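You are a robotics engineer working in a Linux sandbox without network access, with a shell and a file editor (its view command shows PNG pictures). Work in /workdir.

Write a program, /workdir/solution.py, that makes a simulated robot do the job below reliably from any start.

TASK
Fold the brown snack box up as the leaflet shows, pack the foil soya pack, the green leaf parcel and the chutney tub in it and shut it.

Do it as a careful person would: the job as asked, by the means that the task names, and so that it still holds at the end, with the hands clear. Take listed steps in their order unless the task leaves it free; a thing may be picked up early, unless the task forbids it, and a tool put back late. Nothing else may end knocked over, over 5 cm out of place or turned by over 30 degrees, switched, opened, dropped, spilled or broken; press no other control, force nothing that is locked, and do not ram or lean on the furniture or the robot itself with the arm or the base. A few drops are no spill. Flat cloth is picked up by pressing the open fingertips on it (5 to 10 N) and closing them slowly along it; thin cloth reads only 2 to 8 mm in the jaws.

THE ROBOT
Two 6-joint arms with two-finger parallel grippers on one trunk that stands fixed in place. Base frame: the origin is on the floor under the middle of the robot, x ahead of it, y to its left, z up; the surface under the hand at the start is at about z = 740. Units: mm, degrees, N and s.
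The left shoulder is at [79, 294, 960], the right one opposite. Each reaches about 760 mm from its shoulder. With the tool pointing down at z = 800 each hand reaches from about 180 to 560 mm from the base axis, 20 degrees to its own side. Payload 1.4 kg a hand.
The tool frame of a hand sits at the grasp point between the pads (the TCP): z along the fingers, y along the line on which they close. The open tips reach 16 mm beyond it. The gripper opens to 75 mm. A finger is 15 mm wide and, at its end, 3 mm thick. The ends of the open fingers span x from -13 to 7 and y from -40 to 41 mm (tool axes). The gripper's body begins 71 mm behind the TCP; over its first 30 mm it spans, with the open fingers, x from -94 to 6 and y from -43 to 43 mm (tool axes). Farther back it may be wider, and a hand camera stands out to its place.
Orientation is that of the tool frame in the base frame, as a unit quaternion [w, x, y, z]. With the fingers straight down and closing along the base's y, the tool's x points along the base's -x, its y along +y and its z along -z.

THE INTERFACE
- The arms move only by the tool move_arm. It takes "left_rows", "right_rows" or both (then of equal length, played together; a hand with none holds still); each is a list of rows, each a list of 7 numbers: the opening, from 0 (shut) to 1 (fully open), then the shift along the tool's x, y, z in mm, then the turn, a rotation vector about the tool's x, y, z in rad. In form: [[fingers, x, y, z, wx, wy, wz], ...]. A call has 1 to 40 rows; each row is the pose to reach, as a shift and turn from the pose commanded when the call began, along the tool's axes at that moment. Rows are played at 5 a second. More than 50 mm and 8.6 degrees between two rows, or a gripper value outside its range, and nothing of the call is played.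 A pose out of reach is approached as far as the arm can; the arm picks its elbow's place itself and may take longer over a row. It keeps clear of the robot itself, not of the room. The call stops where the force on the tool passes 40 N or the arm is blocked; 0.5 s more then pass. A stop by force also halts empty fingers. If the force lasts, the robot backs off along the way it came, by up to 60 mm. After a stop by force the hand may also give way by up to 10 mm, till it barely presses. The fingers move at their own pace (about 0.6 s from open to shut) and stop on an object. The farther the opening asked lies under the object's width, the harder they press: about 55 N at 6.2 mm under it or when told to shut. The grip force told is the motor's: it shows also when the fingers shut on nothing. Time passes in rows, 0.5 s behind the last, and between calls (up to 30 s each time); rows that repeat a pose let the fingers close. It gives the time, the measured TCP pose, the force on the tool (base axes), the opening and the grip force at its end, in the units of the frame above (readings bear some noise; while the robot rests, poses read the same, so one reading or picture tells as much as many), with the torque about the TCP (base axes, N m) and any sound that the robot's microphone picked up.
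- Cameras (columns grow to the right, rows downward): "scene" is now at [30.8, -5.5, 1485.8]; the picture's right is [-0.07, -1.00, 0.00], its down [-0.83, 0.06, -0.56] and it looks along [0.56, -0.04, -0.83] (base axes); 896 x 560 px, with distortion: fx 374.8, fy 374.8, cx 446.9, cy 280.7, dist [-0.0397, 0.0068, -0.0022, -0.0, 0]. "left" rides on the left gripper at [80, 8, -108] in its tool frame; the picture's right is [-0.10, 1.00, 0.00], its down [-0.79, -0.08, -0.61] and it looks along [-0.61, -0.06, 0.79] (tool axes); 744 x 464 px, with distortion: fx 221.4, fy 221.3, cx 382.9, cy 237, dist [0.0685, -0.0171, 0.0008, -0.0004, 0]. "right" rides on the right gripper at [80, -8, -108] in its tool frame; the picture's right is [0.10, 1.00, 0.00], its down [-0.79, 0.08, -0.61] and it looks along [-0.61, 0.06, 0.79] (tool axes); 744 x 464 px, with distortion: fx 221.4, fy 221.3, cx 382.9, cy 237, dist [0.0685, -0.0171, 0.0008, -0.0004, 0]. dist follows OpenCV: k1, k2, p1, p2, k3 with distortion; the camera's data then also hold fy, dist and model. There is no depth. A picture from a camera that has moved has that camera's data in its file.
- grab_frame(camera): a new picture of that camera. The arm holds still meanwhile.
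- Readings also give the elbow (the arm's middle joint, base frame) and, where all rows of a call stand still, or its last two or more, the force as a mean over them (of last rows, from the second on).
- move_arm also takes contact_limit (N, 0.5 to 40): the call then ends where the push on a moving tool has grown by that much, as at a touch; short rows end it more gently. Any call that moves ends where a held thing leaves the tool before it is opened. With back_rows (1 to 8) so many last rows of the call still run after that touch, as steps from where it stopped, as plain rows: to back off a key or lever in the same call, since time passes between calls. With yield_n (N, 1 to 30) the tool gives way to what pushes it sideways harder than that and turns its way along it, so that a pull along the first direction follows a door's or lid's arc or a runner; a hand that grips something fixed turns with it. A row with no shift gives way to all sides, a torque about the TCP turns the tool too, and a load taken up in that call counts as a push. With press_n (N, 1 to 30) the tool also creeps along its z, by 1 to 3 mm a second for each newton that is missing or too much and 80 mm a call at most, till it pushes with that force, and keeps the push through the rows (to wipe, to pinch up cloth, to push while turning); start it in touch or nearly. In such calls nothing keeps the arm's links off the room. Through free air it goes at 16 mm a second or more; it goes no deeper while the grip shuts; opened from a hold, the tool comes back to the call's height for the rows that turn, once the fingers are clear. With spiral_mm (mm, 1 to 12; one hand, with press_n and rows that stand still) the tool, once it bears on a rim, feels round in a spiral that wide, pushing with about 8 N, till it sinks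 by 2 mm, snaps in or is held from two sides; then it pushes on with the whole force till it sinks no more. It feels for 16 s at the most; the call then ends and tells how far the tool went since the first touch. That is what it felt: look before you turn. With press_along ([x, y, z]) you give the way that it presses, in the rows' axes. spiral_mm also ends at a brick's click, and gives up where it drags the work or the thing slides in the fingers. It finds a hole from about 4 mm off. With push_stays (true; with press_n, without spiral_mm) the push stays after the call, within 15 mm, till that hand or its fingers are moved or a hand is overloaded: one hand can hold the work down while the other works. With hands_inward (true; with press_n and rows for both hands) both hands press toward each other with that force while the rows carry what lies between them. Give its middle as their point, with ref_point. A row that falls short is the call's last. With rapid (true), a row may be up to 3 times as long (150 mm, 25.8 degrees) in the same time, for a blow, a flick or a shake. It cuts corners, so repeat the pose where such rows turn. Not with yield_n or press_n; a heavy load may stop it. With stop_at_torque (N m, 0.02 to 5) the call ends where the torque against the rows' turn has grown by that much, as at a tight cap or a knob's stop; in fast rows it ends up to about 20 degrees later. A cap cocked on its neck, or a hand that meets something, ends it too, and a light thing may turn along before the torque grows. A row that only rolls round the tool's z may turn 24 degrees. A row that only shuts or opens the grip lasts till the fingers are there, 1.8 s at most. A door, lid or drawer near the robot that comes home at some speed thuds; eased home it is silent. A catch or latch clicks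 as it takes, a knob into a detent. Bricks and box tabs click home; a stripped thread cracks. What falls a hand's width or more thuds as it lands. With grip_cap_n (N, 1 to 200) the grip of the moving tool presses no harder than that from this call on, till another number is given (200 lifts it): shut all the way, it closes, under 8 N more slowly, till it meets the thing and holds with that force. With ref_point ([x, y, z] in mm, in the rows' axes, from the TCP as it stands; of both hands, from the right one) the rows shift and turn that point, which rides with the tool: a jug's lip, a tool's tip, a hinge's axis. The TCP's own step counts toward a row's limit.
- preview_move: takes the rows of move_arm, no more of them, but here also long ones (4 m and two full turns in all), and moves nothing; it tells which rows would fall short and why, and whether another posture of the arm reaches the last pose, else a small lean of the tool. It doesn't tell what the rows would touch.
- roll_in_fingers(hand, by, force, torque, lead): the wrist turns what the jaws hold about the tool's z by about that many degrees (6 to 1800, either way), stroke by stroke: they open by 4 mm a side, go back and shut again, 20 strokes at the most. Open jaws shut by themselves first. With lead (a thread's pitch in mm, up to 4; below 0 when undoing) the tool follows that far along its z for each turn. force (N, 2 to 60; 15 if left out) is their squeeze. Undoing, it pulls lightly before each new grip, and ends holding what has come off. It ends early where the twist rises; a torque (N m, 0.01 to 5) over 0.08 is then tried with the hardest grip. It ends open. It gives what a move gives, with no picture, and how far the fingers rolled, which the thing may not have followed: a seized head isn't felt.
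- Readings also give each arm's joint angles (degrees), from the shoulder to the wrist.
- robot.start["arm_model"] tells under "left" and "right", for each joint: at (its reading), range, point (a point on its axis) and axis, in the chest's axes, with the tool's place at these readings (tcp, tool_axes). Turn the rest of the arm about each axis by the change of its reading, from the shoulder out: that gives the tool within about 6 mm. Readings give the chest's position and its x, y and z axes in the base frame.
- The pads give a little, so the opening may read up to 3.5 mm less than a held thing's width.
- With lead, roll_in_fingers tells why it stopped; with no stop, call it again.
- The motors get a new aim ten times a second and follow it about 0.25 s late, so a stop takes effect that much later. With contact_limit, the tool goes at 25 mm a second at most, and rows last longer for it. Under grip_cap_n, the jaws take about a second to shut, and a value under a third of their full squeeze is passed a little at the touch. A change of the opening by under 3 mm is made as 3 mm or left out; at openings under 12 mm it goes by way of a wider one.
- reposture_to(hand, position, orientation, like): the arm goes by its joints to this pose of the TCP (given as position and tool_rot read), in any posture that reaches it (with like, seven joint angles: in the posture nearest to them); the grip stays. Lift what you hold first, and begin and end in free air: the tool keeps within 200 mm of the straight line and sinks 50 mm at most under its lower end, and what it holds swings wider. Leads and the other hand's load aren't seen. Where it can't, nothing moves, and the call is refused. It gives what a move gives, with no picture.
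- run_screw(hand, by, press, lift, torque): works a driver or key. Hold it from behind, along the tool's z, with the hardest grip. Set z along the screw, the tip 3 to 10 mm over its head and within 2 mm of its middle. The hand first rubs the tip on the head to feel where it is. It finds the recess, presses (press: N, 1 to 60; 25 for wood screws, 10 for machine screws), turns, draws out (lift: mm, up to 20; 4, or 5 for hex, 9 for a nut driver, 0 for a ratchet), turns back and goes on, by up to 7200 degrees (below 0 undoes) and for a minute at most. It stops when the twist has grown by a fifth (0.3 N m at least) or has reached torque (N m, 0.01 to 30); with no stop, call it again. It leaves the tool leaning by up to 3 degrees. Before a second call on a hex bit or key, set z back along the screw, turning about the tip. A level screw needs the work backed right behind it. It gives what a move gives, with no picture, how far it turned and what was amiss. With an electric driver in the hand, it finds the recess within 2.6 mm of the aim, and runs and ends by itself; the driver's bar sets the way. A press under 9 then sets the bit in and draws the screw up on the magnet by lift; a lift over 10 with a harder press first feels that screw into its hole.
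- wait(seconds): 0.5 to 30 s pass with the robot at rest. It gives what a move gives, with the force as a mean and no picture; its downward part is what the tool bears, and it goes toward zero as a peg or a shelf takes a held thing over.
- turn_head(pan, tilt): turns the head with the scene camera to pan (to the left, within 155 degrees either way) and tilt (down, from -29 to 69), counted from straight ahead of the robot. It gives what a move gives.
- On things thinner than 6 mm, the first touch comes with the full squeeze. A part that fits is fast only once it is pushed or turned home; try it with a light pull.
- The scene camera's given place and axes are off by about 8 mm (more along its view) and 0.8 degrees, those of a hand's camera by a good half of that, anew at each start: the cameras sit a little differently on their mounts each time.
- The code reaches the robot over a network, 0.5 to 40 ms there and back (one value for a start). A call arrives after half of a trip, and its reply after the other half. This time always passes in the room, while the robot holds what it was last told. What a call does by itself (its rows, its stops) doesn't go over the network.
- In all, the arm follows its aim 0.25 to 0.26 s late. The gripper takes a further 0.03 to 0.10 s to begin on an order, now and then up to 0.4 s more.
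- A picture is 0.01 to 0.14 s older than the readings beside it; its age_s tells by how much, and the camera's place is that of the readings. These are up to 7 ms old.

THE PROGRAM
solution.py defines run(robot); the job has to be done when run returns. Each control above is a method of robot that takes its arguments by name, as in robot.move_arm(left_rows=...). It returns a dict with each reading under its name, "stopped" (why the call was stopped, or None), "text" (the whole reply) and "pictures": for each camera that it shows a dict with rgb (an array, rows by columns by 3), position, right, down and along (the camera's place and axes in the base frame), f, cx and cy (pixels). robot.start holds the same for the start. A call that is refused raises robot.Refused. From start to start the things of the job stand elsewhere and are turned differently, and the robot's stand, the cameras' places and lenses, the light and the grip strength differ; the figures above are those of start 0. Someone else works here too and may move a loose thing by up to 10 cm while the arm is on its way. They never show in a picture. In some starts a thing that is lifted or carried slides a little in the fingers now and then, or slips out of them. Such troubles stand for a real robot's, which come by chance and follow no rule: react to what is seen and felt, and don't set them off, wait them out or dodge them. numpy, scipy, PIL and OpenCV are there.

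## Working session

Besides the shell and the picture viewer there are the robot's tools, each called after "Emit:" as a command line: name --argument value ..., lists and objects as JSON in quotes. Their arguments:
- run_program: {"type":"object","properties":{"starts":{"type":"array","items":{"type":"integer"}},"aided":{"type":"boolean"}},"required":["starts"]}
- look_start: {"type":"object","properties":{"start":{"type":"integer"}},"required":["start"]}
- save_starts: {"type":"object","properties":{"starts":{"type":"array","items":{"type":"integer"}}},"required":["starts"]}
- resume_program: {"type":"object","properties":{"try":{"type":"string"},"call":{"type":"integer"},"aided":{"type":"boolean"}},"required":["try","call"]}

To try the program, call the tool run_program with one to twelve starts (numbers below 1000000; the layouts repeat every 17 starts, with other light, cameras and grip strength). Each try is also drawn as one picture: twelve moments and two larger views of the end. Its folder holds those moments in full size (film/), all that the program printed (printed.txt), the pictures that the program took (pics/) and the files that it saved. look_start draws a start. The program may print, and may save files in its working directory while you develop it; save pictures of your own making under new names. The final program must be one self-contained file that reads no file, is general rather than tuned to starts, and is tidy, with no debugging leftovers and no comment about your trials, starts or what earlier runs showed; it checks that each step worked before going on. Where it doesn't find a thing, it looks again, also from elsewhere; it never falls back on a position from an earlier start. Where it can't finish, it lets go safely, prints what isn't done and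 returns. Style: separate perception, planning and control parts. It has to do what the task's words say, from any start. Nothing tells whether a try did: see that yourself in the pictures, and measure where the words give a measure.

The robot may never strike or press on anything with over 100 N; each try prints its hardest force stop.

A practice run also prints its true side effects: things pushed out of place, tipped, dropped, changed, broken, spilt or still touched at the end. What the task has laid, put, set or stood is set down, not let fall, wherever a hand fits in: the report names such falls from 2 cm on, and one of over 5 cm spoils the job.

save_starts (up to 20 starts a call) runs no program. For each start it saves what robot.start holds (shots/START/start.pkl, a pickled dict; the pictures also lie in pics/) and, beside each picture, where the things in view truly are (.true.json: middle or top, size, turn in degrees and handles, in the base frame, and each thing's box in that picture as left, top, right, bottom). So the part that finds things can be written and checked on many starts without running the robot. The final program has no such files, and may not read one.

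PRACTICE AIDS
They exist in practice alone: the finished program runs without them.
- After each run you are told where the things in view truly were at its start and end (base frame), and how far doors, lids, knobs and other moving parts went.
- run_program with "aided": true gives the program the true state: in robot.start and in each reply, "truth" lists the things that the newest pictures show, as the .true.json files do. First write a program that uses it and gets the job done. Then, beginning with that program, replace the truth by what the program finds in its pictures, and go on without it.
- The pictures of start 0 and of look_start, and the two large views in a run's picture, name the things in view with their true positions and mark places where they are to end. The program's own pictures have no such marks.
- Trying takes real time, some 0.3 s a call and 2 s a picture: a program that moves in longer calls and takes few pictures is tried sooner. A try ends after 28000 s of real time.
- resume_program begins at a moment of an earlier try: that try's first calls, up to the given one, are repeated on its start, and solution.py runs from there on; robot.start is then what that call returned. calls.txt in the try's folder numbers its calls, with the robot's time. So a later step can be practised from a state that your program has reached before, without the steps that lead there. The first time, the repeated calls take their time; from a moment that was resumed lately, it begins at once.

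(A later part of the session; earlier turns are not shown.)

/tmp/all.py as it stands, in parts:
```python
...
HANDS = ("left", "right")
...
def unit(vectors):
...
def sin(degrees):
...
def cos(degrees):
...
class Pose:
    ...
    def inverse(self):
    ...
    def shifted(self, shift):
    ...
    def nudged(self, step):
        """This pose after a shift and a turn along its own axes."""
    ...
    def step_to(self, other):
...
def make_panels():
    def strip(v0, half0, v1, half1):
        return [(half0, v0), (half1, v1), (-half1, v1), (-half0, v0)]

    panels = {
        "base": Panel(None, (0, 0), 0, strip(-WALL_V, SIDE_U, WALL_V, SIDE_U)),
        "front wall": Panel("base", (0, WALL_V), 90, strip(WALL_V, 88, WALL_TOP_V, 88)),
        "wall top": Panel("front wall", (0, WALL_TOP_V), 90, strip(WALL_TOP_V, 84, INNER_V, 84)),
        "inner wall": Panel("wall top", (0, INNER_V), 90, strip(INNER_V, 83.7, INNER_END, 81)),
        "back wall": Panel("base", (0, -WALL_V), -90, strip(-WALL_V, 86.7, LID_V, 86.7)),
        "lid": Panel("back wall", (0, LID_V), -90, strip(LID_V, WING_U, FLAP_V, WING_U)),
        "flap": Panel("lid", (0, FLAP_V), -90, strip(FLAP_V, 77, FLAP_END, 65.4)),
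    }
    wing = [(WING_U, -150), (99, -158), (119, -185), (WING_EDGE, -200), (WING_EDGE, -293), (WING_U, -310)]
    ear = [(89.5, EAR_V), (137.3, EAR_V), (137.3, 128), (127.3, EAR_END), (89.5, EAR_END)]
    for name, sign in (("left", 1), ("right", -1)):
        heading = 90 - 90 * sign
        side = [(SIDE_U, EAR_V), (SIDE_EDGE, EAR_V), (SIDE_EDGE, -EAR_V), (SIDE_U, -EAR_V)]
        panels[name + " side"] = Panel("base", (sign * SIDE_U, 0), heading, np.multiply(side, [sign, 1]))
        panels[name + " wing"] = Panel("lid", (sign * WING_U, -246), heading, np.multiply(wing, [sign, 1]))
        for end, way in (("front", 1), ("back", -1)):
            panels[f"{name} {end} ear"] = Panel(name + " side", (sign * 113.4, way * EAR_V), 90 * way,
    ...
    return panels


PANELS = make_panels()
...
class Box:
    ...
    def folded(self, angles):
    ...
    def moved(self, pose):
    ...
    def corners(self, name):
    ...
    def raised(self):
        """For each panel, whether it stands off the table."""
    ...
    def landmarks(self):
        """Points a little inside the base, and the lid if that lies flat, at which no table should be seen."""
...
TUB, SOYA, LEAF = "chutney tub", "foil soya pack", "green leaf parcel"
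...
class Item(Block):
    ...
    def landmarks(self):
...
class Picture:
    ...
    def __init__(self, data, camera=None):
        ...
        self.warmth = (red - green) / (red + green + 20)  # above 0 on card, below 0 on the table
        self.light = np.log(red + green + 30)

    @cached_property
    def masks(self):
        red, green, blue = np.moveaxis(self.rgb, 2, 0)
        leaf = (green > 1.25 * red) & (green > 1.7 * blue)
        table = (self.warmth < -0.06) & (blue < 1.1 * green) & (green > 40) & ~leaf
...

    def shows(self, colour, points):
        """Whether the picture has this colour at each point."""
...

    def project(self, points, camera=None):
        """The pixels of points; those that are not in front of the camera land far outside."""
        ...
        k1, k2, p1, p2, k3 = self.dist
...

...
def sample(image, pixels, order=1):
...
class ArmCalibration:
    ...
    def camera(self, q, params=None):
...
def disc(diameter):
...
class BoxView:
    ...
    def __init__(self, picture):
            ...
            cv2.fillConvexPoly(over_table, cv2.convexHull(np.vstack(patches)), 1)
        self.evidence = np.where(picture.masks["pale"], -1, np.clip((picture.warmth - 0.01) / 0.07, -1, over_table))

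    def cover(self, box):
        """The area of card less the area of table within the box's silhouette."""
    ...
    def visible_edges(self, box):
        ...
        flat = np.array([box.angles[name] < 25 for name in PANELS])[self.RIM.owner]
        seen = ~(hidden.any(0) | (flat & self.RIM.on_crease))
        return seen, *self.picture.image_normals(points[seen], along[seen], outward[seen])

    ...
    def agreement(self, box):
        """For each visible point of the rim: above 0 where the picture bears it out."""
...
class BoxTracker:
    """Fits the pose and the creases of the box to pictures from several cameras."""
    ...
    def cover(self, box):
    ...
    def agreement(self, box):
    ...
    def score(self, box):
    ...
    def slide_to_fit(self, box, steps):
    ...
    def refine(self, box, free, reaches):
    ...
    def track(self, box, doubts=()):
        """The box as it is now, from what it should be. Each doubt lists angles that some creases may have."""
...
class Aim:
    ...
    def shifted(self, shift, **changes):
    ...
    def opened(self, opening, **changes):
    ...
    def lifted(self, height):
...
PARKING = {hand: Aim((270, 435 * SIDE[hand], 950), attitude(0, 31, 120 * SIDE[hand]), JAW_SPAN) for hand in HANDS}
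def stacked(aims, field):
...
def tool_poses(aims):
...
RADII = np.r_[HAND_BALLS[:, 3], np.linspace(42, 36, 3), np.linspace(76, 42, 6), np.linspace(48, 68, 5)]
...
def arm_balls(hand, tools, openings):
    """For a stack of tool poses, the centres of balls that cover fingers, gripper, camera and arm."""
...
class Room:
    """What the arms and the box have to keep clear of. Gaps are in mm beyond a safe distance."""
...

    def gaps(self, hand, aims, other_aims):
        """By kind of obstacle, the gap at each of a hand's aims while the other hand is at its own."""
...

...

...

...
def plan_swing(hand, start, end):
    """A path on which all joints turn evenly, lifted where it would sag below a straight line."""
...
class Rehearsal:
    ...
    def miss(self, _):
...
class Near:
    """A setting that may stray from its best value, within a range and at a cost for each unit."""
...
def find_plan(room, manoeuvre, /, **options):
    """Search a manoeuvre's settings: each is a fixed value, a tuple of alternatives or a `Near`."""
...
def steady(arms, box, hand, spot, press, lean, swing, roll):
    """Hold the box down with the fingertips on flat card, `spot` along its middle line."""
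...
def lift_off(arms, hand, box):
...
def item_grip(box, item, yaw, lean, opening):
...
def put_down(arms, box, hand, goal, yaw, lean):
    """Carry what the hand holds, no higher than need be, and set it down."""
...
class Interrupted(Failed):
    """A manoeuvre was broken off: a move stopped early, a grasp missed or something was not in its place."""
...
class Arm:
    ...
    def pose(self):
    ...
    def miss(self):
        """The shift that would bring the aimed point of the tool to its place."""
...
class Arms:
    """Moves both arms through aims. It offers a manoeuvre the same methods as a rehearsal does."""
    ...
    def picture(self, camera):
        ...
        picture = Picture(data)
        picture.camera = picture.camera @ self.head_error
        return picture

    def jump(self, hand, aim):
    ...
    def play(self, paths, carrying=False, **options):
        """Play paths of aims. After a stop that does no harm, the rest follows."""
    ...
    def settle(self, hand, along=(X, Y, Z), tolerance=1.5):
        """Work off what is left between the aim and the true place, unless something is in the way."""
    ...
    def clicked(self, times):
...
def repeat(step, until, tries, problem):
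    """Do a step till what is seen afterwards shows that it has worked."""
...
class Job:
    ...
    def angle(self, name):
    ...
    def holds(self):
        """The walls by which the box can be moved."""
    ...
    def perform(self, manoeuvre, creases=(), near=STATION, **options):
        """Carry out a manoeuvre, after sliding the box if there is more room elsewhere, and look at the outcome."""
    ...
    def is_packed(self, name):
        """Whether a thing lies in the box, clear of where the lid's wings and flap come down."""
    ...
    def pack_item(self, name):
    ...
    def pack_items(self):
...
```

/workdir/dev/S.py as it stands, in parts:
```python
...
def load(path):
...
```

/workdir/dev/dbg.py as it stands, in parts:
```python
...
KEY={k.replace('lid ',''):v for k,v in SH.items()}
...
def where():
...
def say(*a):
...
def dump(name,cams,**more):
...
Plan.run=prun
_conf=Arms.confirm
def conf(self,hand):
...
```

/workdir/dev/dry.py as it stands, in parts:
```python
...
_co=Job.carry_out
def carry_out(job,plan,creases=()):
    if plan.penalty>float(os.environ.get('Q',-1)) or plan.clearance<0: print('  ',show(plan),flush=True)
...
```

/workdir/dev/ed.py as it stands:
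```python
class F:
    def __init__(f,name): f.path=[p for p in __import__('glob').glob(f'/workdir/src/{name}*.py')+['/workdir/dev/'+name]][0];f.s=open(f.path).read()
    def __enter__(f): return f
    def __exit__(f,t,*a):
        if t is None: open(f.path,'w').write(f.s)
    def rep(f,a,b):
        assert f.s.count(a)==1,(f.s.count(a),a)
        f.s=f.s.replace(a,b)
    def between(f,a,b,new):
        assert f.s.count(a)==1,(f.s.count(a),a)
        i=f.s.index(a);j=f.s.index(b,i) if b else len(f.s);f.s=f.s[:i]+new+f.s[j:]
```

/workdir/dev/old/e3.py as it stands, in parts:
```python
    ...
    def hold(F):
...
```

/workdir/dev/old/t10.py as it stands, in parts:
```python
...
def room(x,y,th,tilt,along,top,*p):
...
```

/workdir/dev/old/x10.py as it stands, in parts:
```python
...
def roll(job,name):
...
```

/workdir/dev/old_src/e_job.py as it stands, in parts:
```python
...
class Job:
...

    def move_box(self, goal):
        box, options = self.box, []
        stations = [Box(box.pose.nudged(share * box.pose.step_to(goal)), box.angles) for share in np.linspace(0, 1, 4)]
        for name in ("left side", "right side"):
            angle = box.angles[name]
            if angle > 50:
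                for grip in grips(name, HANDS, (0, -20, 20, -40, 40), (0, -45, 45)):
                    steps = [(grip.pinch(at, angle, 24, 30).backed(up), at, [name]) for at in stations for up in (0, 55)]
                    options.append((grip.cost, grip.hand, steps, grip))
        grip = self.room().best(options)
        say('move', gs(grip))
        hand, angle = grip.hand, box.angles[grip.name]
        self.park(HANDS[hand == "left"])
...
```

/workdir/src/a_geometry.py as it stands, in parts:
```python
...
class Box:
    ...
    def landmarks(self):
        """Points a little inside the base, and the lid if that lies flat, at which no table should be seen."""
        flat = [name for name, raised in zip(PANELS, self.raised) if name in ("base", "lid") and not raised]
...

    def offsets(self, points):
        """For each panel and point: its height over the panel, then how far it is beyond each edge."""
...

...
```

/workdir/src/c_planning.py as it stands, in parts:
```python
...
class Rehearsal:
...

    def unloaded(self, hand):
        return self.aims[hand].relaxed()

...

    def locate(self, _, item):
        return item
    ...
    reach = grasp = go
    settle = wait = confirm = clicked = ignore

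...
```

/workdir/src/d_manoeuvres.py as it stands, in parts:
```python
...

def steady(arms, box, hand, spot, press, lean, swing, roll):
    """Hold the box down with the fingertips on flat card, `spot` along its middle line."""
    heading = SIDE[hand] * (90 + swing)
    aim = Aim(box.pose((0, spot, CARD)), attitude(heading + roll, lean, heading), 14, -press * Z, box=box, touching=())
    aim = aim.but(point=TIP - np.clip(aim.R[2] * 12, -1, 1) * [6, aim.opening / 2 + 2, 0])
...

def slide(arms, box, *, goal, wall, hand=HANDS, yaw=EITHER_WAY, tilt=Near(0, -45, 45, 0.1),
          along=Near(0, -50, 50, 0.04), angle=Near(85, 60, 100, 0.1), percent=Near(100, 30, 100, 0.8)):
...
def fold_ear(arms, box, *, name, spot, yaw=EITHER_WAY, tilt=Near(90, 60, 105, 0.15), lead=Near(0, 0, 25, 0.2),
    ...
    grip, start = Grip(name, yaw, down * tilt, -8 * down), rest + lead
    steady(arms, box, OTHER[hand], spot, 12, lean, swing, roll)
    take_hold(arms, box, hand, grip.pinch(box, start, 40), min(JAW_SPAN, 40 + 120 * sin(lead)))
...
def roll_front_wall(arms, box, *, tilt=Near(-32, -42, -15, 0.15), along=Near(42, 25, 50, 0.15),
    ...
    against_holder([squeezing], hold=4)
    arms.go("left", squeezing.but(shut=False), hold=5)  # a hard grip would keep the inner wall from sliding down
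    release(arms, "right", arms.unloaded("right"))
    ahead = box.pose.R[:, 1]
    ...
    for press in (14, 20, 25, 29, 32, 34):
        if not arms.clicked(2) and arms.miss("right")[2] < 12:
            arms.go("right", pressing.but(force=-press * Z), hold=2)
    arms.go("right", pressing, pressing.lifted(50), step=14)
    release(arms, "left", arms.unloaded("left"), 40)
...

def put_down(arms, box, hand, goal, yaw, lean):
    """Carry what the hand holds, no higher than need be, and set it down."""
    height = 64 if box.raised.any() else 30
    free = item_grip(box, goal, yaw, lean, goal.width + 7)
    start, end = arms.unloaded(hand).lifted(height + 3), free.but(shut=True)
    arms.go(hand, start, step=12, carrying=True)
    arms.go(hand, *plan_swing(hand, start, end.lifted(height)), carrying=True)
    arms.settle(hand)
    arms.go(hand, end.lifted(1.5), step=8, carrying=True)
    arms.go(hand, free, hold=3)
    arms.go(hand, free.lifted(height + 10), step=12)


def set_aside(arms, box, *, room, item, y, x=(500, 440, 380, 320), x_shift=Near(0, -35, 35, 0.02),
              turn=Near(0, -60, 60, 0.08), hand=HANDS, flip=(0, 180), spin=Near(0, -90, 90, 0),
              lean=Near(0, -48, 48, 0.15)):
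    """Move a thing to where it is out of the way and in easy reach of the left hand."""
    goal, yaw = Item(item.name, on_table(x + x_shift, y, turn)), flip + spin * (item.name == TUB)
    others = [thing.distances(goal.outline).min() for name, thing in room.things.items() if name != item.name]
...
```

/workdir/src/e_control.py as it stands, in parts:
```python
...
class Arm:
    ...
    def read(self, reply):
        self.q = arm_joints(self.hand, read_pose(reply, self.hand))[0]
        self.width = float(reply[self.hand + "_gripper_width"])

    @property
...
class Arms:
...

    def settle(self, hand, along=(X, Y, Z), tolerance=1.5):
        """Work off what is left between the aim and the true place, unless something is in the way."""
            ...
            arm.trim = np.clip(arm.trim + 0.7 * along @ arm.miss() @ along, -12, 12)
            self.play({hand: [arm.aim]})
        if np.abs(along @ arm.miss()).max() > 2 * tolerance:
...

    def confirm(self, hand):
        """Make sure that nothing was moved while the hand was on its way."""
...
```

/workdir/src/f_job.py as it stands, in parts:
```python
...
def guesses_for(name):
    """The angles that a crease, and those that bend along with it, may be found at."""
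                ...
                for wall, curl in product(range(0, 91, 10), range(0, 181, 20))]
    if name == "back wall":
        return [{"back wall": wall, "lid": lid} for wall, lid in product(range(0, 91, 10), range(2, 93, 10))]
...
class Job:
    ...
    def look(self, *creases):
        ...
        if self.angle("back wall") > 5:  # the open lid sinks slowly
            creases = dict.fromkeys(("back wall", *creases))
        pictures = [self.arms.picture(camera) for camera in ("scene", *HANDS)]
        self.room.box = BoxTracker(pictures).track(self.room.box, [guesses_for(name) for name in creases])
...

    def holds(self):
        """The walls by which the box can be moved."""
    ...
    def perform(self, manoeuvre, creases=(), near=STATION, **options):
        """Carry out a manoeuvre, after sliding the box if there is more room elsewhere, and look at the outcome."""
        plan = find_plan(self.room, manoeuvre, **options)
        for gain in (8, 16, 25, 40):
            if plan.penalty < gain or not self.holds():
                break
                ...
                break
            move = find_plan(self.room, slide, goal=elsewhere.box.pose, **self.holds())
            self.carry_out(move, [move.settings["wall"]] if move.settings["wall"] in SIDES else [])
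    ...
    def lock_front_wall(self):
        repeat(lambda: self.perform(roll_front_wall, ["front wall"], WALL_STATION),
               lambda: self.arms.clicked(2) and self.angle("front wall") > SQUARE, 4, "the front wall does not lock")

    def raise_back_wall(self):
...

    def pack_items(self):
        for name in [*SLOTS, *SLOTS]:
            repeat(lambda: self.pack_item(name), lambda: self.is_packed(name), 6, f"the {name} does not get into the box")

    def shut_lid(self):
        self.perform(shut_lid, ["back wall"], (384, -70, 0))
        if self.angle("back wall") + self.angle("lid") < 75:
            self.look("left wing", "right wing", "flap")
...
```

View /tmp/v.png

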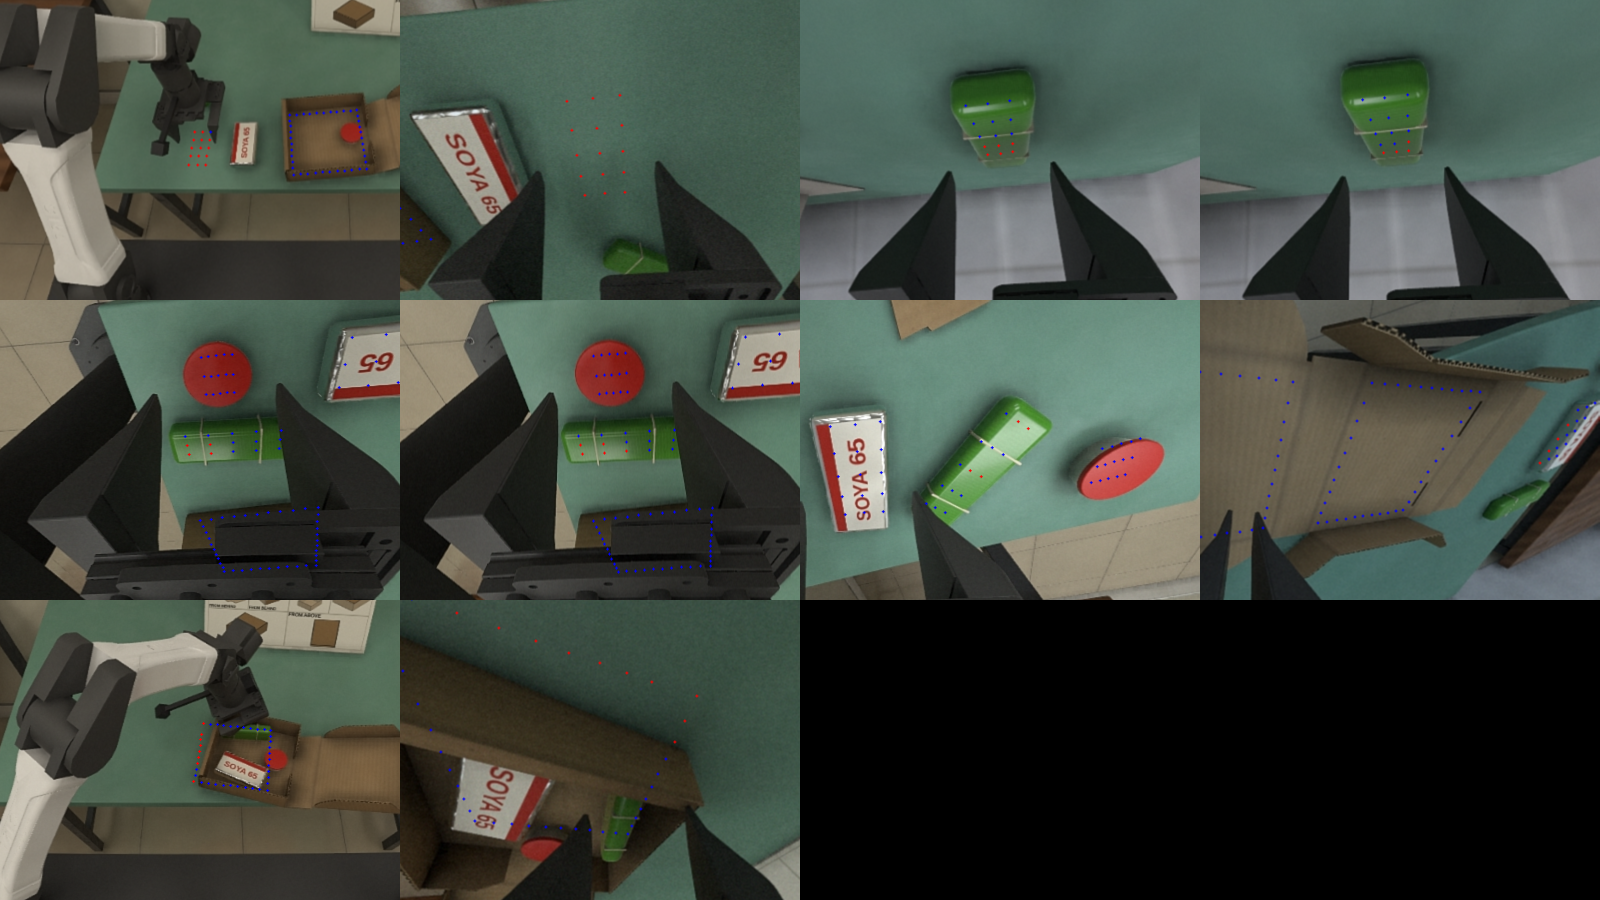

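```bash
cd /workdir/dev; cat > /tmp/a.py <<'E'
from S import *
ims=[]
for f in ('4/look_0701','10/look_0329','8/look_0567','11/look_0533'):
    d=load(f'../runs/079_start{f}.pkl');p=d['pics'][0];im=d['views'][0][0]['rgb'].copy()
    for q in p.project(np.linspace([150,-700,898],[150,700,898],80)): cv2.circle(im,tuple(np.int32(q+.5)),1,(255,0,0),-1)
    for h in HANDS:
        B=arm_balls(h,tool_poses([PARKING[h]]),np.array([75.]))[0]
        for b,r in zip(B,RADII): cv2.circle(im,tuple(np.int32(p.project(b))),int(r*p.focal[0]/p.camera.inverse()(b)[2]),(0,0,255),1)
    ims.append(im[120:])
Image.fromarray(np.vstack([np.hstack(ims[:2]),np.hstack(ims[2:])])).save('/tmp/v.png')
L=[];T=[]
for f in sorted(glob.glob('../runs/079*/locate*.pkl')+glob.glob('../runs/079*/confirm*.pkl')):
    d=load(f);p=d['pics'][-1];i=d['items'].get(LEAF)
    if 'start0' in f: continue
    if i:
        px=p.project(i.pose(np.array(list(product(np.linspace(-45,45,20),np.linspace(-10,10,5),[10])))));ok=(px>5).all(1)&(px<[740,460]).all(1)
        c=p.rgb[px[ok,1].astype(int),px[ok,0].astype(int)];L+=list(c[(c[:,1]>1.1*c[:,0])&(c[:,1]>50)])
    m=cv2.erode(p.masks['table'].astype(np.uint8),disc(41))>0;T+=list(p.rgb[m][::200])
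for n,A in(('leaf',np.array(L)),('table',np.array(T))):
    print(n,len(A));Q=[.2,1,5,25,50,75,90,95,99]
    for k,v in(('g/r',A[:,1]/A[:,0]),('b/r',A[:,2]/A[:,0]),('b/g',A[:,2]/A[:,1])): print(k,(np.percentile(v,Q)*100).round())
E
python - </tmp/a.py
```

```text
leaf 3922
g/r [111. 113. 118. 132. 155. 167. 180. 192. 197.]
b/r [40. 41. 45. 63. 69. 79. 86. 88. 91.]
b/g [20. 21. 23. 38. 45. 61. 69. 72. 77.]
table 26193
g/r [124. 125. 127. 129. 130. 131. 132. 132. 133.]
b/r [105. 107. 108. 109. 110. 111. 112. 112. 113.]
b/g [81. 83. 83. 84. 85. 85. 86. 86. 87.]
```

View /tmp/v.png

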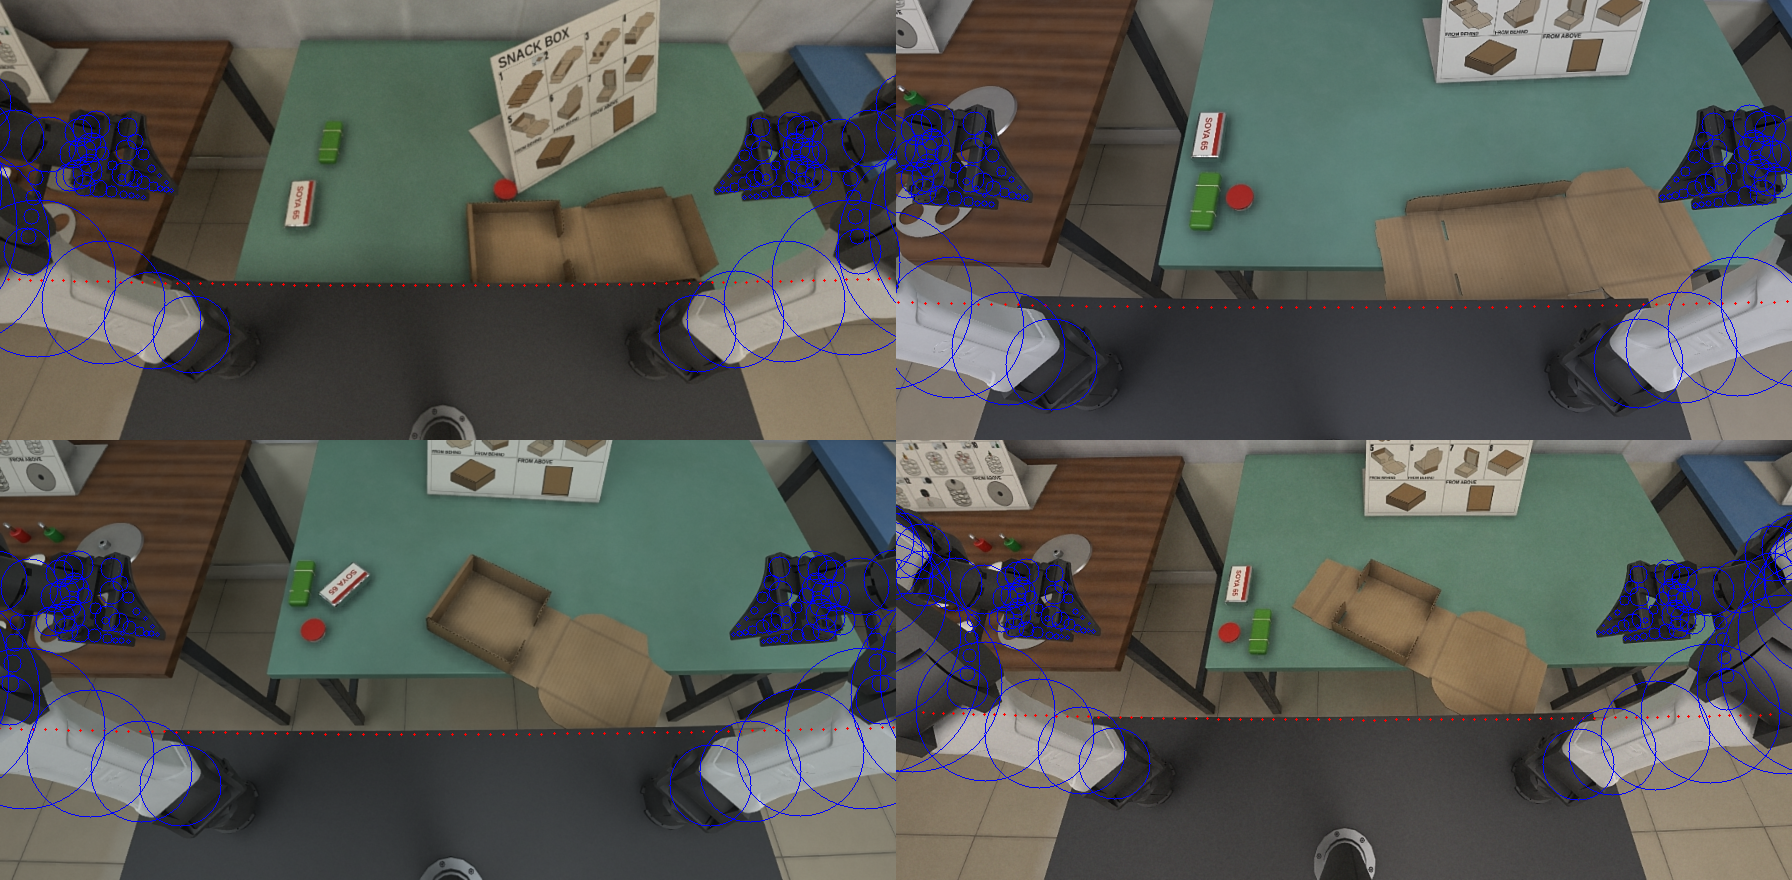

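```bash
cd /workdir/dev; cp -r ../src /tmp/src_079; cat > /tmp/a.py <<'E'
from ed import F
with F('b') as f:
    f.rep('''        self.light = np.log(red + green + 30)
''','''        self.light = np.log(red + green + 30)
        self.unhidden = np.ones(red.shape, np.uint8)
''')
    f.rep("leaf = (green > 1.25 * red) & (green > 1.7 * blue)","leaf = (green > 1.2 * red) & (blue < 0.93 * red)")
    f.rep('''    def project(self, points, camera=None):''','''    def hide(self, centres, radii):
        """Note that nothing can be seen behind these balls."""
        sizes = radii * self.focal[0] / np.maximum(self.camera.inverse()(centres)[:, 2], 100)
        for pixel, size in zip(self.project(centres), sizes):
            cv2.circle(self.unhidden, np.int32(pixel).tolist(), int(size), 0, -1)

    def project(self, points, camera=None):''')
    f.rep('''        self.evidence = np.where(picture.masks["pale"], -1, np.clip((picture.warmth - 0.01) / 0.07, -1, over_table))
''','''        card = np.where(picture.masks["pale"], -1, np.clip((picture.warmth - 0.01) / 0.07, -1, over_table))
        self.evidence = card * picture.unhidden
''')
    f.rep('''        seen = ~(hidden.any(0) | (flat & self.RIM.on_crease))
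''','''        in_view = sample(self.picture.unhidden, self.picture.project(points), order=0) > 0
        seen = in_view & ~hidden.any(0) & ~(flat & self.RIM.on_crease)
''')
with F('c') as f:
    f.rep('''    def gaps(self, hand, aims, other_aims):''','''    def hide_robot(self, picture, aims):
        """Mark the parts of the head's picture that the arms and their stand cover."""
        for hand, aim in aims.items():
            picture.hide(arm_balls(hand, tool_poses([aim]), stacked([aim], "opening"))[0], RADII)
        front, _, top = self.STAND.pose(self.STAND.size / 2)
        picture.hide(list(product(front - np.array([15, 60, 105]), range(-500, 501, 20), [top])), 32)

    def gaps(self, hand, aims, other_aims):''')
with F('e') as f:
    f.rep('''        picture.camera = picture.camera @ self.head_error
''','''        picture.camera = picture.camera @ self.head_error
        self.room.hide_robot(picture, {hand: arm.aim for hand, arm in self.arm.items()})
''')
E
python - </tmp/a.py
cat > bench.py <<'E'
# bench.py shift every: tracker benchmark on saved looks
from S import *
from multiprocessing import Pool
import zlib
cv2.setNumThreads(1)
shift=float(sys.argv[1]);every=int(sys.argv[2]);pat=sys.argv[3:] or ['07[0-9]*','08[0-9]*']
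def one(f):
    d=load(f);t,pr=d['true'],d['prior'];cre=list(d['creases'])
    if not t or np.abs(t.pose.step_to(pr.pose)[:2]).max()>30 and '079_start4' in f and '0701' not in f: return
    Room({}).hide_robot(d['pics'][0],PARKING)
    shut=pr.angles['lid']>80 or t.angles['lid']>8
    if shut and 'back wall' in cre: cre=['lid']
    elif pr.angles['back wall']>5 or t.angles['back wall']>5: cre=list(dict.fromkeys(['lid' if shut else 'back wall',*cre]))
    names=[n for c in cre for n in guesses_for(c)[0]]
    pr=pr.folded({n:t.angles[n] for n in PANELS if n not in names and abs(pr.angles[n]-t.angles[n])>6})
    if shift:
        g=np.random.default_rng(zlib.crc32(f.encode()));a=g.uniform(0,360);pr=pr.moved(pr.pose.nudged([shift*cos(a),shift*sin(a),0,0,0,g.uniform(-1,1)*shift/6]))
    t0=time.process_time();T=BoxTracker(d['pics']);b=T.track(pr,[guesses_for(c) for c in cre]);dt=time.process_time()-t0
    e=t.pose.step_to(b.pose)[[0,1,5]];ea={KEY[n]:(round(b.angles[n]),round(t.angles[n])) for n in names if abs(b.angles[n]-t.angles[n])>(12 if n in('wall top','inner wall') else 4)}
    return f[8:-4].replace('/look_',' '),e,ea,dt,T.agreement(b).mean(),T.score(b)-T.score(T.refine(t,[],(3,2))),[abs(b.angles[n]-t.angles[n]) for n in names]
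with Pool(2) as P: R=[r for r in P.map(one,sorted(f for p in pat for f in glob.glob(f'../runs/{p}/look_*.pkl'))[::every]) if r]
bad=[r for r in R if np.abs(r[1]*[1,1,2]).max()>4 or r[2]]
for r in bad[:30]: print(r[0],r[1],r[2],'ag%.2f dscore%.0f'%r[4:6])
print(len(bad),'of',len(R),'cpu %.1f'%np.mean([r[3] for r in R]),'pos',np.percentile([np.hypot(*r[1][:2]) for r in R],[50,90,99]),'ang',np.percentile([a for r in R for a in r[6]],[50,90,99]),'ag',(100*np.percentile([r[4] for r in R],[0,2,10,50])).round())
E
sed -i 's/    if name == "back wall":\n        return \[{"back/XX/' ../src/f_job.py; python - <<'E'
from ed import F
with F('f') as f:
    f.rep('''    if name == "back wall":
        return [{"back wall": wall''','''    if name == "lid":
        return [{"back wall": wall''')
E
export OMP_NUM_THREADS=1; time python bench.py 0 1; python bench.py 100 4
```

```text
070_start6 0481 [0.7 0.4 0.1] {'WT': (44, 30)} ag0.54 dscore12
070_start6 0532 [ 0.5 -0.4  0.5] {'WT': (48, 30), 'IW': (59, 72)} ag0.54 dscore28
070_start6 0594 [ 0.4 -0.4  0.1] {'FW': (47, 52), 'WT': (54, 32)} ag0.48 dscore-82
071_start6 0478 [-0.   1.   0.1] {'FW': (38, 50), 'WT': (38, 55)} ag0.46 dscore249
076_start0 0490 [0.2 0.8 0.3] {'IW': (96, 109)} ag0.47 dscore-18
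076_start7 0079 [-0.2  0.7 -0.2] {'LFE': (4, 0)} ag0.53 dscore4
079_start0 0480 [ 1.4  1.  -0.1] {'IW': (96, 109)} ag0.49 dscore3
079_start10 0329 [12.1 -0.  -2.3] {'LS': (97, 84), 'LFE': (18, -2)} ag0.18 dscore-374
079_start3 0295 [-0.9  1.4  0. ] {'LFE': (-31, -39), 'LBE': (-35, -40)} ag0.50 dscore-35
079_start4 0701 [1.8 3.  0.9] {'BW': (12, 16)} ag0.37 dscore-132
10 of 472 cpu 0.3 pos [0.9 1.9 3.4] ang [ 1.   2.7 12.4] ag [18. 41. 45. 50.]
070_start6 0532 [ 0.5 -0.4  0.5] {'WT': (48, 30), 'IW': (59, 72)} ag0.54 dscore27
076_start0 0490 [0.2 0.8 0.3] {'IW': (96, 109)} ag0.47 dscore-18
076_start1 0287 [21.9  0.  -4.2] {'RS': (38, 81), 'RFE': (-16, -1)} ag0.17 dscore-1056
076_start1 0353 [16.2  0.6 -3.2] {'RS': (47, 85)} ag0.12 dscore-1199
076_start1 0799 [-2.1  0.8  0.6] {'BW': (19, 14), 'LID': (27, 32)} ag0.45 dscore-81
076_start7 0079 [-0.2  0.7 -0.2] {'LFE': (4, 0)} ag0.53 dscore4
079_start0 0935 [-21.9  -2.7   4.7] {} ag0.17 dscore-1090
079_start11 0713 [ 1.2  2.4 -1.1] {'LW': (82, 88)} ag0.47 dscore-49
079_start4 0155 [ 4.7  0.5 -0.2] {'LS': (78, 72), 'LFE': (6, 0)} ag0.32 dscore-176
079_start4 0281 [28.4  0.5 -6.5] {'RS': (39, 84)} ag0.03 dscore-1710
079_start4 0676 [0.4 1.5 0. ] {'FL': (57, 62)} ag0.42 dscore-89
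11 of 118 cpu 0.4 pos [ 1.   2.2 22.1] ang [ 1.2  5.2 36.6] ag [ 3. 17. 44. 50.]
real	1m51.633s
user	3m35.513s
sys	0m1.168s
```

```bash
cd /workdir/dev; python - <<'E'
from ed import F
with F('b') as f:
    i=f.s.index('    def track(self, box, doubts=()):')
    f.s=f.s[:i]+'''    def best_guess(self, box, doubts, measure):
        for guesses in doubts:
            box = max([box] + [box.folded(angles) for angles in guesses], key=measure)
        return box

    def fit_silhouette(self, box, doubts):
        for steps in ((32, 16, 8), (8, 4, 2)):
            box = self.refine(self.slide_to_fit(self.best_guess(box, doubts, self.cover), steps), [], (3,))
        return box

    def fit_edges(self, box, doubts):
        for reaches in ((9, 6, 4), (3,)):
            box = self.best_guess(self.refine(box, [], reaches), doubts, self.score)
        return self.refine(box, [name for guesses in doubts for name in guesses[0]], (3, 3, 2, 1.5))

    def track(self, box, doubts=()):
        """The box as it is now, from what it should be. Each doubt lists angles that some creases may have."""
        best = max((self.fit_edges(start, doubts) for start in (box, self.fit_silhouette(box, doubts))), key=self.score)
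        generator = np.random.default_rng(0)
        for spread in np.linspace(10, 30, 16):
            if self.agreement(best).mean() < 0.38:
                start = box.moved(best.pose.nudged(spread * generator.normal(size=3) @ self.MOVES[:3]))
                best = max(best, self.fit_edges(start, doubts), key=self.score)
        return best
'''
E
cat ed.py; export OMP_NUM_THREADS=1; time python bench.py 0 1; python bench.py 100 3
```

```text
class F:
    def __init__(f,name): f.path=[p for p in __import__('glob').glob(f'/workdir/src/{name}*.py')+['/workdir/dev/'+name]][0];f.s=open(f.path).read()
    def __enter__(f): return f
    def __exit__(f,t,*a):
        if t is None: open(f.path,'w').write(f.s)
    def rep(f,a,b):
        assert f.s.count(a)==1,(f.s.count(a),a)
        f.s=f.s.replace(a,b)
    def between(f,a,b,new):
        assert f.s.count(a)==1,(f.s.count(a),a)
        i=f.s.index(a);j=f.s.index(b,i) if b else len(f.s);f.s=f.s[:i]+new+f.s[j:]
070_start6 0481 [0.7 0.4 0.1] {'WT': (44, 30)} ag0.54 dscore11
070_start6 0532 [ 0.5 -0.4  0.5] {'WT': (48, 30), 'IW': (59, 72)} ag0.54 dscore27
070_start6 0594 [ 0.3 -0.3  0.1] {'WT': (51, 32), 'IW': (58, 73)} ag0.51 dscore-41
071_start6 0478 [0.1 0.9 0.1] {'FW': (37, 50), 'WT': (38, 55)} ag0.46 dscore250
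076_start0 0490 [0.2 0.8 0.3] {'IW': (96, 109)} ag0.47 dscore-18
079_start0 0480 [ 1.4  1.  -0.1] {'IW': (96, 109)} ag0.49 dscore3
6 of 472 cpu 1.0 pos [0.9 1.8 3.1] ang [ 1.   2.6 11.8] ag [38. 41. 45. 50.]
070_start6 0481 [0.7 0.4 0.1] {'WT': (44, 30)} ag0.54 dscore11
076_start1 0186 [-3.5 -1.2  2.6] {'LS': (81, 86), 'LFE': (-18, -10)} ag0.39 dscore-297
079_start0 0480 [ 1.4  1.  -0.1] {'IW': (96, 109)} ag0.49 dscore3
3 of 158 cpu 1.1 pos [1.  2.  3.7] ang [1.1 2.7 8.9] ag [38. 39. 45. 50.]
real	4m42.902s
user	8m56.573s
sys	0m0.735s
```

```bash
cd /workdir/dev; python - <<'E'
from ed import F
with F('a') as f:
    f.between('''        """Points a little inside the base, and the lid''','''    def offsets''','''        """Points well inside those panels that stay put, at which no table should be seen."""
        shares = {"base": 0.15, **dict.fromkeys(("front wall", *SIDES), 0.35)}
        if self.angles["back wall"] < 5:
            shares["lid"] = 0.15
        rings = [(1 - share) * self.corners(name) + share * self.corners(name).mean(0) for name, share in shares.items()]
        return np.vstack([np.linspace(ring, np.roll(ring, 1, 0), 8, endpoint=False).reshape(-1, 3) for ring in rings])

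''')
with F('b') as f:
    f.rep("mean() < 0.38","mean() < 0.4")
with F('c') as f:
    f.rep('''    def locate(self, _, item):''','''    def moved_things(self, _):
        return set()

    def locate(self, _, item):''')
    f.rep("settle = wait = confirm = clicked = ignore","settle = loosen = wait = confirm = clicked = ignore")
with F('d') as f:
    f.rep('''    arms.go("left", squeezing.but(shut=False), hold=5)  # a hard grip would keep the inner wall from sliding down
''','''    arms.loosen("left")  # a hard grip would keep the inner wall from sliding down
''')
    f.rep('''arms.miss("right")[2] < 12:
''','''arms.miss("right")[2] < 12:
            arms.loosen("left")
''')
    f.between('def put_down','def set_aside','''def put_down(arms, box, hand, goal, yaw, lean):
    """Carry what the hand holds to its goal and set it down; or back, if something else was moved meanwhile."""
    height = 78 if box.raised.any() else 34
    origin, end = arms.unloaded(hand), item_grip(box, goal, yaw, lean, goal.width).but(shut=True)
    way = [origin.lifted(height), *plan_swing(hand, origin.lifted(height), end.lifted(height))]
    arms.go(hand, way[0], step=12, hold=1, carrying=True)
    arms.go(hand, *way, carrying=True)
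    if arms.moved_things(hand) - {goal.name}:
        arms.go(hand, *way[::-1], carrying=True)
        end = origin
    arms.settle(hand, carrying=True)
    arms.go(hand, end.lifted(1.5), step=8, carrying=True)
    free = end.opened(goal.width + 7)
    arms.go(hand, free, hold=3)
    arms.go(hand, free.lifted(height + 5), step=12)


''')
    f.rep('''def steady(arms, box, hand, spot, press, lean, swing, roll):
    """Hold the box down with the fingertips on flat card, `spot` along its middle line."""
    heading = SIDE[hand] * (90 + swing)
    aim = Aim(box.pose((0, spot, CARD)),''','''def steady(arms, box, hand, spot, press, lean, swing, roll):
    """Hold the box down with the fingertips on a spot of flat card."""
    heading = SIDE[hand] * (90 + swing)
    aim = Aim(box.pose((*spot, CARD)),''')
    f.rep("steady(arms, box, OTHER[hand], spot, 12,","steady(arms, box, OTHER[hand], (0, spot), 12,")
    f.rep('''def slide(arms''','''def drag(arms, box, *, goal, hand=HANDS, across=Near(-60, -125, 0, 0.02), along=Near(-60, -80, 20, 0.05),
         lean=Near(10, 5, 45, 0.1), swing=Near(70, -20, 120, 0.02), roll=(180, 90, -90), percent=Near(100, 30, 100, 0.8)):
    """Draw the flat blank toward a place with the fingertips pressed on it."""
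    shift = (goal.p - box.pose.p) * percent / 100
    aim = steady(arms, box, hand, (across, along), 8, lean, swing, roll)
    route = [aim.shifted(share * shift, force=aim.force + 5 * unit(shift), box=box.moved(box.pose.shifted(share * shift)))
             for share in np.linspace(0, 1, 5)]
    arms.go(hand, *route, step=8)
    lift_off(arms, hand, route[-1].box)
    return route[-1].box


def slide(arms''')
with F('e') as f:
    f.rep('''        self.width = float(reply[self.hand + "_gripper_width"])
''','''        self.width, self.squeeze = float(reply[self.hand + "_gripper_width"]), float(reply[self.hand + "_grip_force"])
''')
    f.rep('def settle(self, hand, along=(X, Y, Z), tolerance=1.5):','def settle(self, hand, along=(X, Y, Z), tolerance=1.5, carrying=False):')
    f.rep('self.play({hand: [arm.aim]})','self.play({hand: [arm.aim]}, carrying)')
    f.rep('''    def unloaded(self, hand):''','''    def loosen(self, hand):
        """Open the jaws just so far that they no longer squeeze what they hold."""
        arm = self[hand]
        for opening in arm.width + np.array([1.3, 1.7, 2.1, 2.6]):
            if arm.squeeze > 12:
                self.go(hand, arm.aim.but(opening=opening, shut=False), hold=8)

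    def unloaded(self, hand):''')
    f.between('    def confirm(self, hand):','    def locate','''    def moved_things(self, hand):
        """The names of the things in whose places this hand's camera or the head's sees the bare table."""
        moved = set()
        for picture in (self.picture(hand), self.picture("scene")):
            for name, points in self.landmarks.items():
                seen_from_above = unit(picture.camera.p - points)[:, 2] > 0.45
                if picture.shows("bare table", points)[seen_from_above].sum() >= 4:
                    moved.add(name)
        return moved

    def confirm(self, hand):
        """Make sure that nothing was moved while the hand was on its way."""
        moved = self.moved_things(hand)
        if moved:
            raise Interrupted(f"the {moved.pop()} has moved")

''')
with F('f') as f:
    f.rep('''            creases = dict.fromkeys(("back wall", *creases))
''','''            creases = dict.fromkeys(("lid" if self.angle("lid") or "lid" in creases else "back wall", *creases))
''')
    f.between('    def holds(self):','    def carry_out','''    def move_box(self, goal):
        """Slide the box by the stiffest wall that it has so far."""
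        sides = tuple(name for name in SIDES if self.angle(name) > 50)
        if self.arms.clicked(2):
            self.carry_out(find_plan(self.room, slide, goal=goal, wall="front wall", hand="left", yaw=-90))
        elif sides:
            plan = find_plan(self.room, slide, goal=goal, wall=sides)
            self.carry_out(plan, [plan.settings["wall"]])
        else:
            self.carry_out(find_plan(self.room, drag, goal=goal))

''')
    f.rep("if plan.penalty < gain or not self.holds():","if plan.penalty < gain:")
    f.between('            move = find_plan(self.room, slide, goal=elsewhere','            plan = find_plan(self.room, manoeuvre, **options)\n        self.carry','            self.move_box(elsewhere.box.pose)\n')
    f.rep('''               lambda: self.arms.clicked(2) and self.angle("front wall") > SQUARE, 4, "the front wall does not lock")
''','''               lambda: self.arms.clicked(2) and self.angle("front wall") > 75, 5, "the front wall does not lock")
        self.room.box = self.room.box.folded(ROLLED)
''')
    f.rep('self.perform(shut_lid, ["back wall"], (384, -70, 0))','self.perform(shut_lid, ["lid"], (384, -70, 0))')
    f.between('    def pack_items','    def shut_lid','''    def pack_items(self):
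        """Pack each thing; then see to those again that a later one has pushed aside."""
        for index, name in enumerate([*SLOTS, *SLOTS]):
            if index < len(SLOTS) or name in self.items:
                repeat(lambda: self.pack_item(name), lambda: self.is_packed(name), 6, f"the {name} is not in the box")

''')
with F('dbg.py') as f:
    f.between('_conf=Arms.confirm','_loc=','''_conf=Arms.moved_things
def conf(self,hand):
    r=_conf(self,hand)
    if r-set(self[hand].aim.touching or () if self[hand].aim.shut else ()): dump('confirm',('scene',hand),landmarks=self.landmarks);say('! moved',*r)
    return r
Arms.moved_things=conf
''')
E
cat dry.py | head -60; cat w.py wc.py x.py one.py
```

```text
# dry run of whole job on a layout with a kinematic dummy: dry.py layout [first_step [last_step]]
from S import *
import os
def layout(s):
    T={}
    for cam in('scene','left','right'):
        for t in json.load(open(f'../shots/{s}/pics/000_{cam}.true.json'))['things']: T[t['name']]=t
    f=[f for f in sorted(glob.glob('../runs/*/pics/004_scene.png')) if int(f.split('start')[1].split('/')[0])%17==s]
    p=loadpic(f[-1][:-4] if f else f'../shots/{s}/pics/000_scene');tb=find_table(p);t=T['brown snack box']
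    return tb,find_leaflet(p,tb),Box(on_table(*t['centre'][:2],t['yaw']+180)),{n:Item(n,on_table(*T[n]['centre'][:2],wrap(T[n]['yaw'],180)*(n!=TUB))) for n in ITEM_SIZES}
class Dummy:
    class Refused(Exception): pass
    def __init__(s): s.P={h:PARKING[h].tool for h in HANDS};s.W={h:75 for h in HANDS};s.start={**s.rep(),'pictures':pickle.load(open('../shots/0/start.pkl','rb'))['pictures']};s.n=s.rows=0
    def rep(s):
        r={'stopped':None}
        for h in HANDS:
            x,y,z,w=Rotation.from_matrix(s.P[h].R).as_quat();r.update({h+'_position':s.P[h].p,h+'_tool_rot':[w,x,y,z],h+'_gripper_width':s.W[h]})
        return r
    def move_arm(s,**k):
        s.n+=1
        for h in HANDS:
            if h+'_rows' in k: r=np.array(k[h+'_rows'][-1]);s.P[h]=s.P[h].nudged(np.r_[r[1:4],np.degrees(r[4:])]);s.W[h]=J.arms[h].aim.opening;n=len(k[h+'_rows'])
        s.rows+=n;return s.rep()
    def reposture_to(s,hand,position,orientation): w,x,y,z=orientation;s.P[hand]=Pose(position,Rotation.from_quat([x,y,z,w]).as_matrix());return s.rep()
    def wait(s,**k): return s.rep()

def look(job,*c):
    job.arms.park();job.room.things={**{n:i for n,i in job.items.items() if not job.is_inside(i)},'leaflet':job.leaflet}
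_co=Job.carry_out
def carry_out(job,plan,creases=()):
    if plan.penalty>float(os.environ.get('Q',-1)) or plan.clearance<0: print('  ',show(plan),flush=True)
    else: print('  ',plan.manoeuvre.__name__[:5],end='')
    S=plan.settings;m=plan.manoeuvre;b=job.room.box
    for n,i in job.items.items():
        if job.is_inside(i): job.items[n]=Item(n,plan.outcome.pose@b.pose.inverse()@i.foot)
    i=S.get('item')
    if m is set_aside: job.items[i.name]=Item(i.name,on_table(S['x']+S['x_shift'],S['y'],S['turn']*(i.name!=TUB)))
    if m is rake: job.items[i.name]=Item(i.name,i.foot.shifted((S['stroke']-12)*rotation(Z,S['veer'])@unit(([380,300,0]-i.foot.p)*[1,1,0])))
    if m is pack: u,v,w=SLOTS[i.name];job.items[i.name]=Item(i.name,b.pose@Pose((u,v,0),rotation(Z,w)))
    if m is pry: a=b.angles[S['name']];plan.outcome=b.folded({S['name']:16 if a<8 else 31 if a<25 else 66})
    if m is crease_over: plan.outcome=plan.outcome.folded({n:-12 for n in carried_by([S['name']])[1:]})
    _co(job,plan,creases)
    if m is roll_front_wall: job.arms.clicks=2
_pt=plan_transit
def pt(room,hand,start,end,other):
    path=_pt(room,hand,start,end,other);g=room.gaps(hand,[a.relaxed(touching=None,box=end.box) for a in [start]+path],[other]);k=min(g,key=lambda k:g[k].min())
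    if g[k].min()<-2 and g[k].argmin()>0: print(f'      transit {hand} {k} {g[k].min():.0f} at {g[k].argmin()}/{len(path)}')
    return path
import S;S.plan_transit=pt
Job.look=look;Job.carry_out=carry_out;Arms.confirm=lambda *a:None;Arms.locate=lambda s,h,i:i;Arms.settle=lambda *a,**k:None
def setup(s):
    global J
    J=Job(Dummy());J.room.table,J.leaflet,J.room.box,J.items=layout(s)
    for h in HANDS: J.arms.jump(h,PARKING[h]);J.arms[h].friction*=0
    J.look();return J
if __name__=='__main__':
  for s in map(int,sys.argv[1].split(',')):
    setup(s);t0=time.time();o=J.room.table.outline;print('LAYOUT',s,'table',o[:,0].min().round(),o[:,1].max().round(),'leaflet',J.leaflet.pose((-70,0,-150))[:2].round(),round(J.leaflet.pose.yaw),round(J.leaflet.size[1]))
    try:
        for name,step in J.steps()[1:int(sys.argv[2]) if len(sys.argv)>2 else None]: step()
CHEAT=True
def experiment(job):
    arms,box=job.arms,job.room.box;hand='right';name='left side'
    grip=Grip(name,-90,0,0);inset=15.6
    def st(angle,off,F,w=75,shift=0): return grip.aim(box,(w/2+1.5-inset-off+shift,1.5+1.5*np.sign(off)),angle,w,-F*Z,grip.tip(off))
    approach(arms,hand,st(87.5,0,0).backed(22))
    for label,mk in (('both',lambda F:st(87.5,0,F)),('inner',lambda F:st(91,39,F)),('outer',lambda F:st(84,-39,F)),('both89',lambda F:st(88.5,20,F)),('card',lambda F:st(90,0.01,F,8,-40)),('table',lambda F:st(90,-0.01,F,8,80))):
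        try:
            arms.go(hand,mk(0).lifted(15));arms.settle(hand);arms.go(hand,*mk(0).landing());o=[label,arms[hand].miss().round(1)]
            for F in (5,10,16,20,24,28,31,34):
                arms.go(hand,mk(F),hold=3);r=SPY.log[-1][2];o+=[F,np.round(r['right_ft_force']).astype(int),np.round(np.linalg.norm(r['right_ft_torque']),2)]
                if F in(5,28): o.append(arms[hand].miss().round(1))
        except Interrupted: pass
        say(*o);arms.go(hand,arms.unloaded(hand));arms.go(hand,arms.unloaded(hand).lifted(20))
class Enough(Exception): pass
_pf=Job.perform
def pf(job,*a,**k): _pf(job,*a,**k);raise Enough
Job.perform=pf
```

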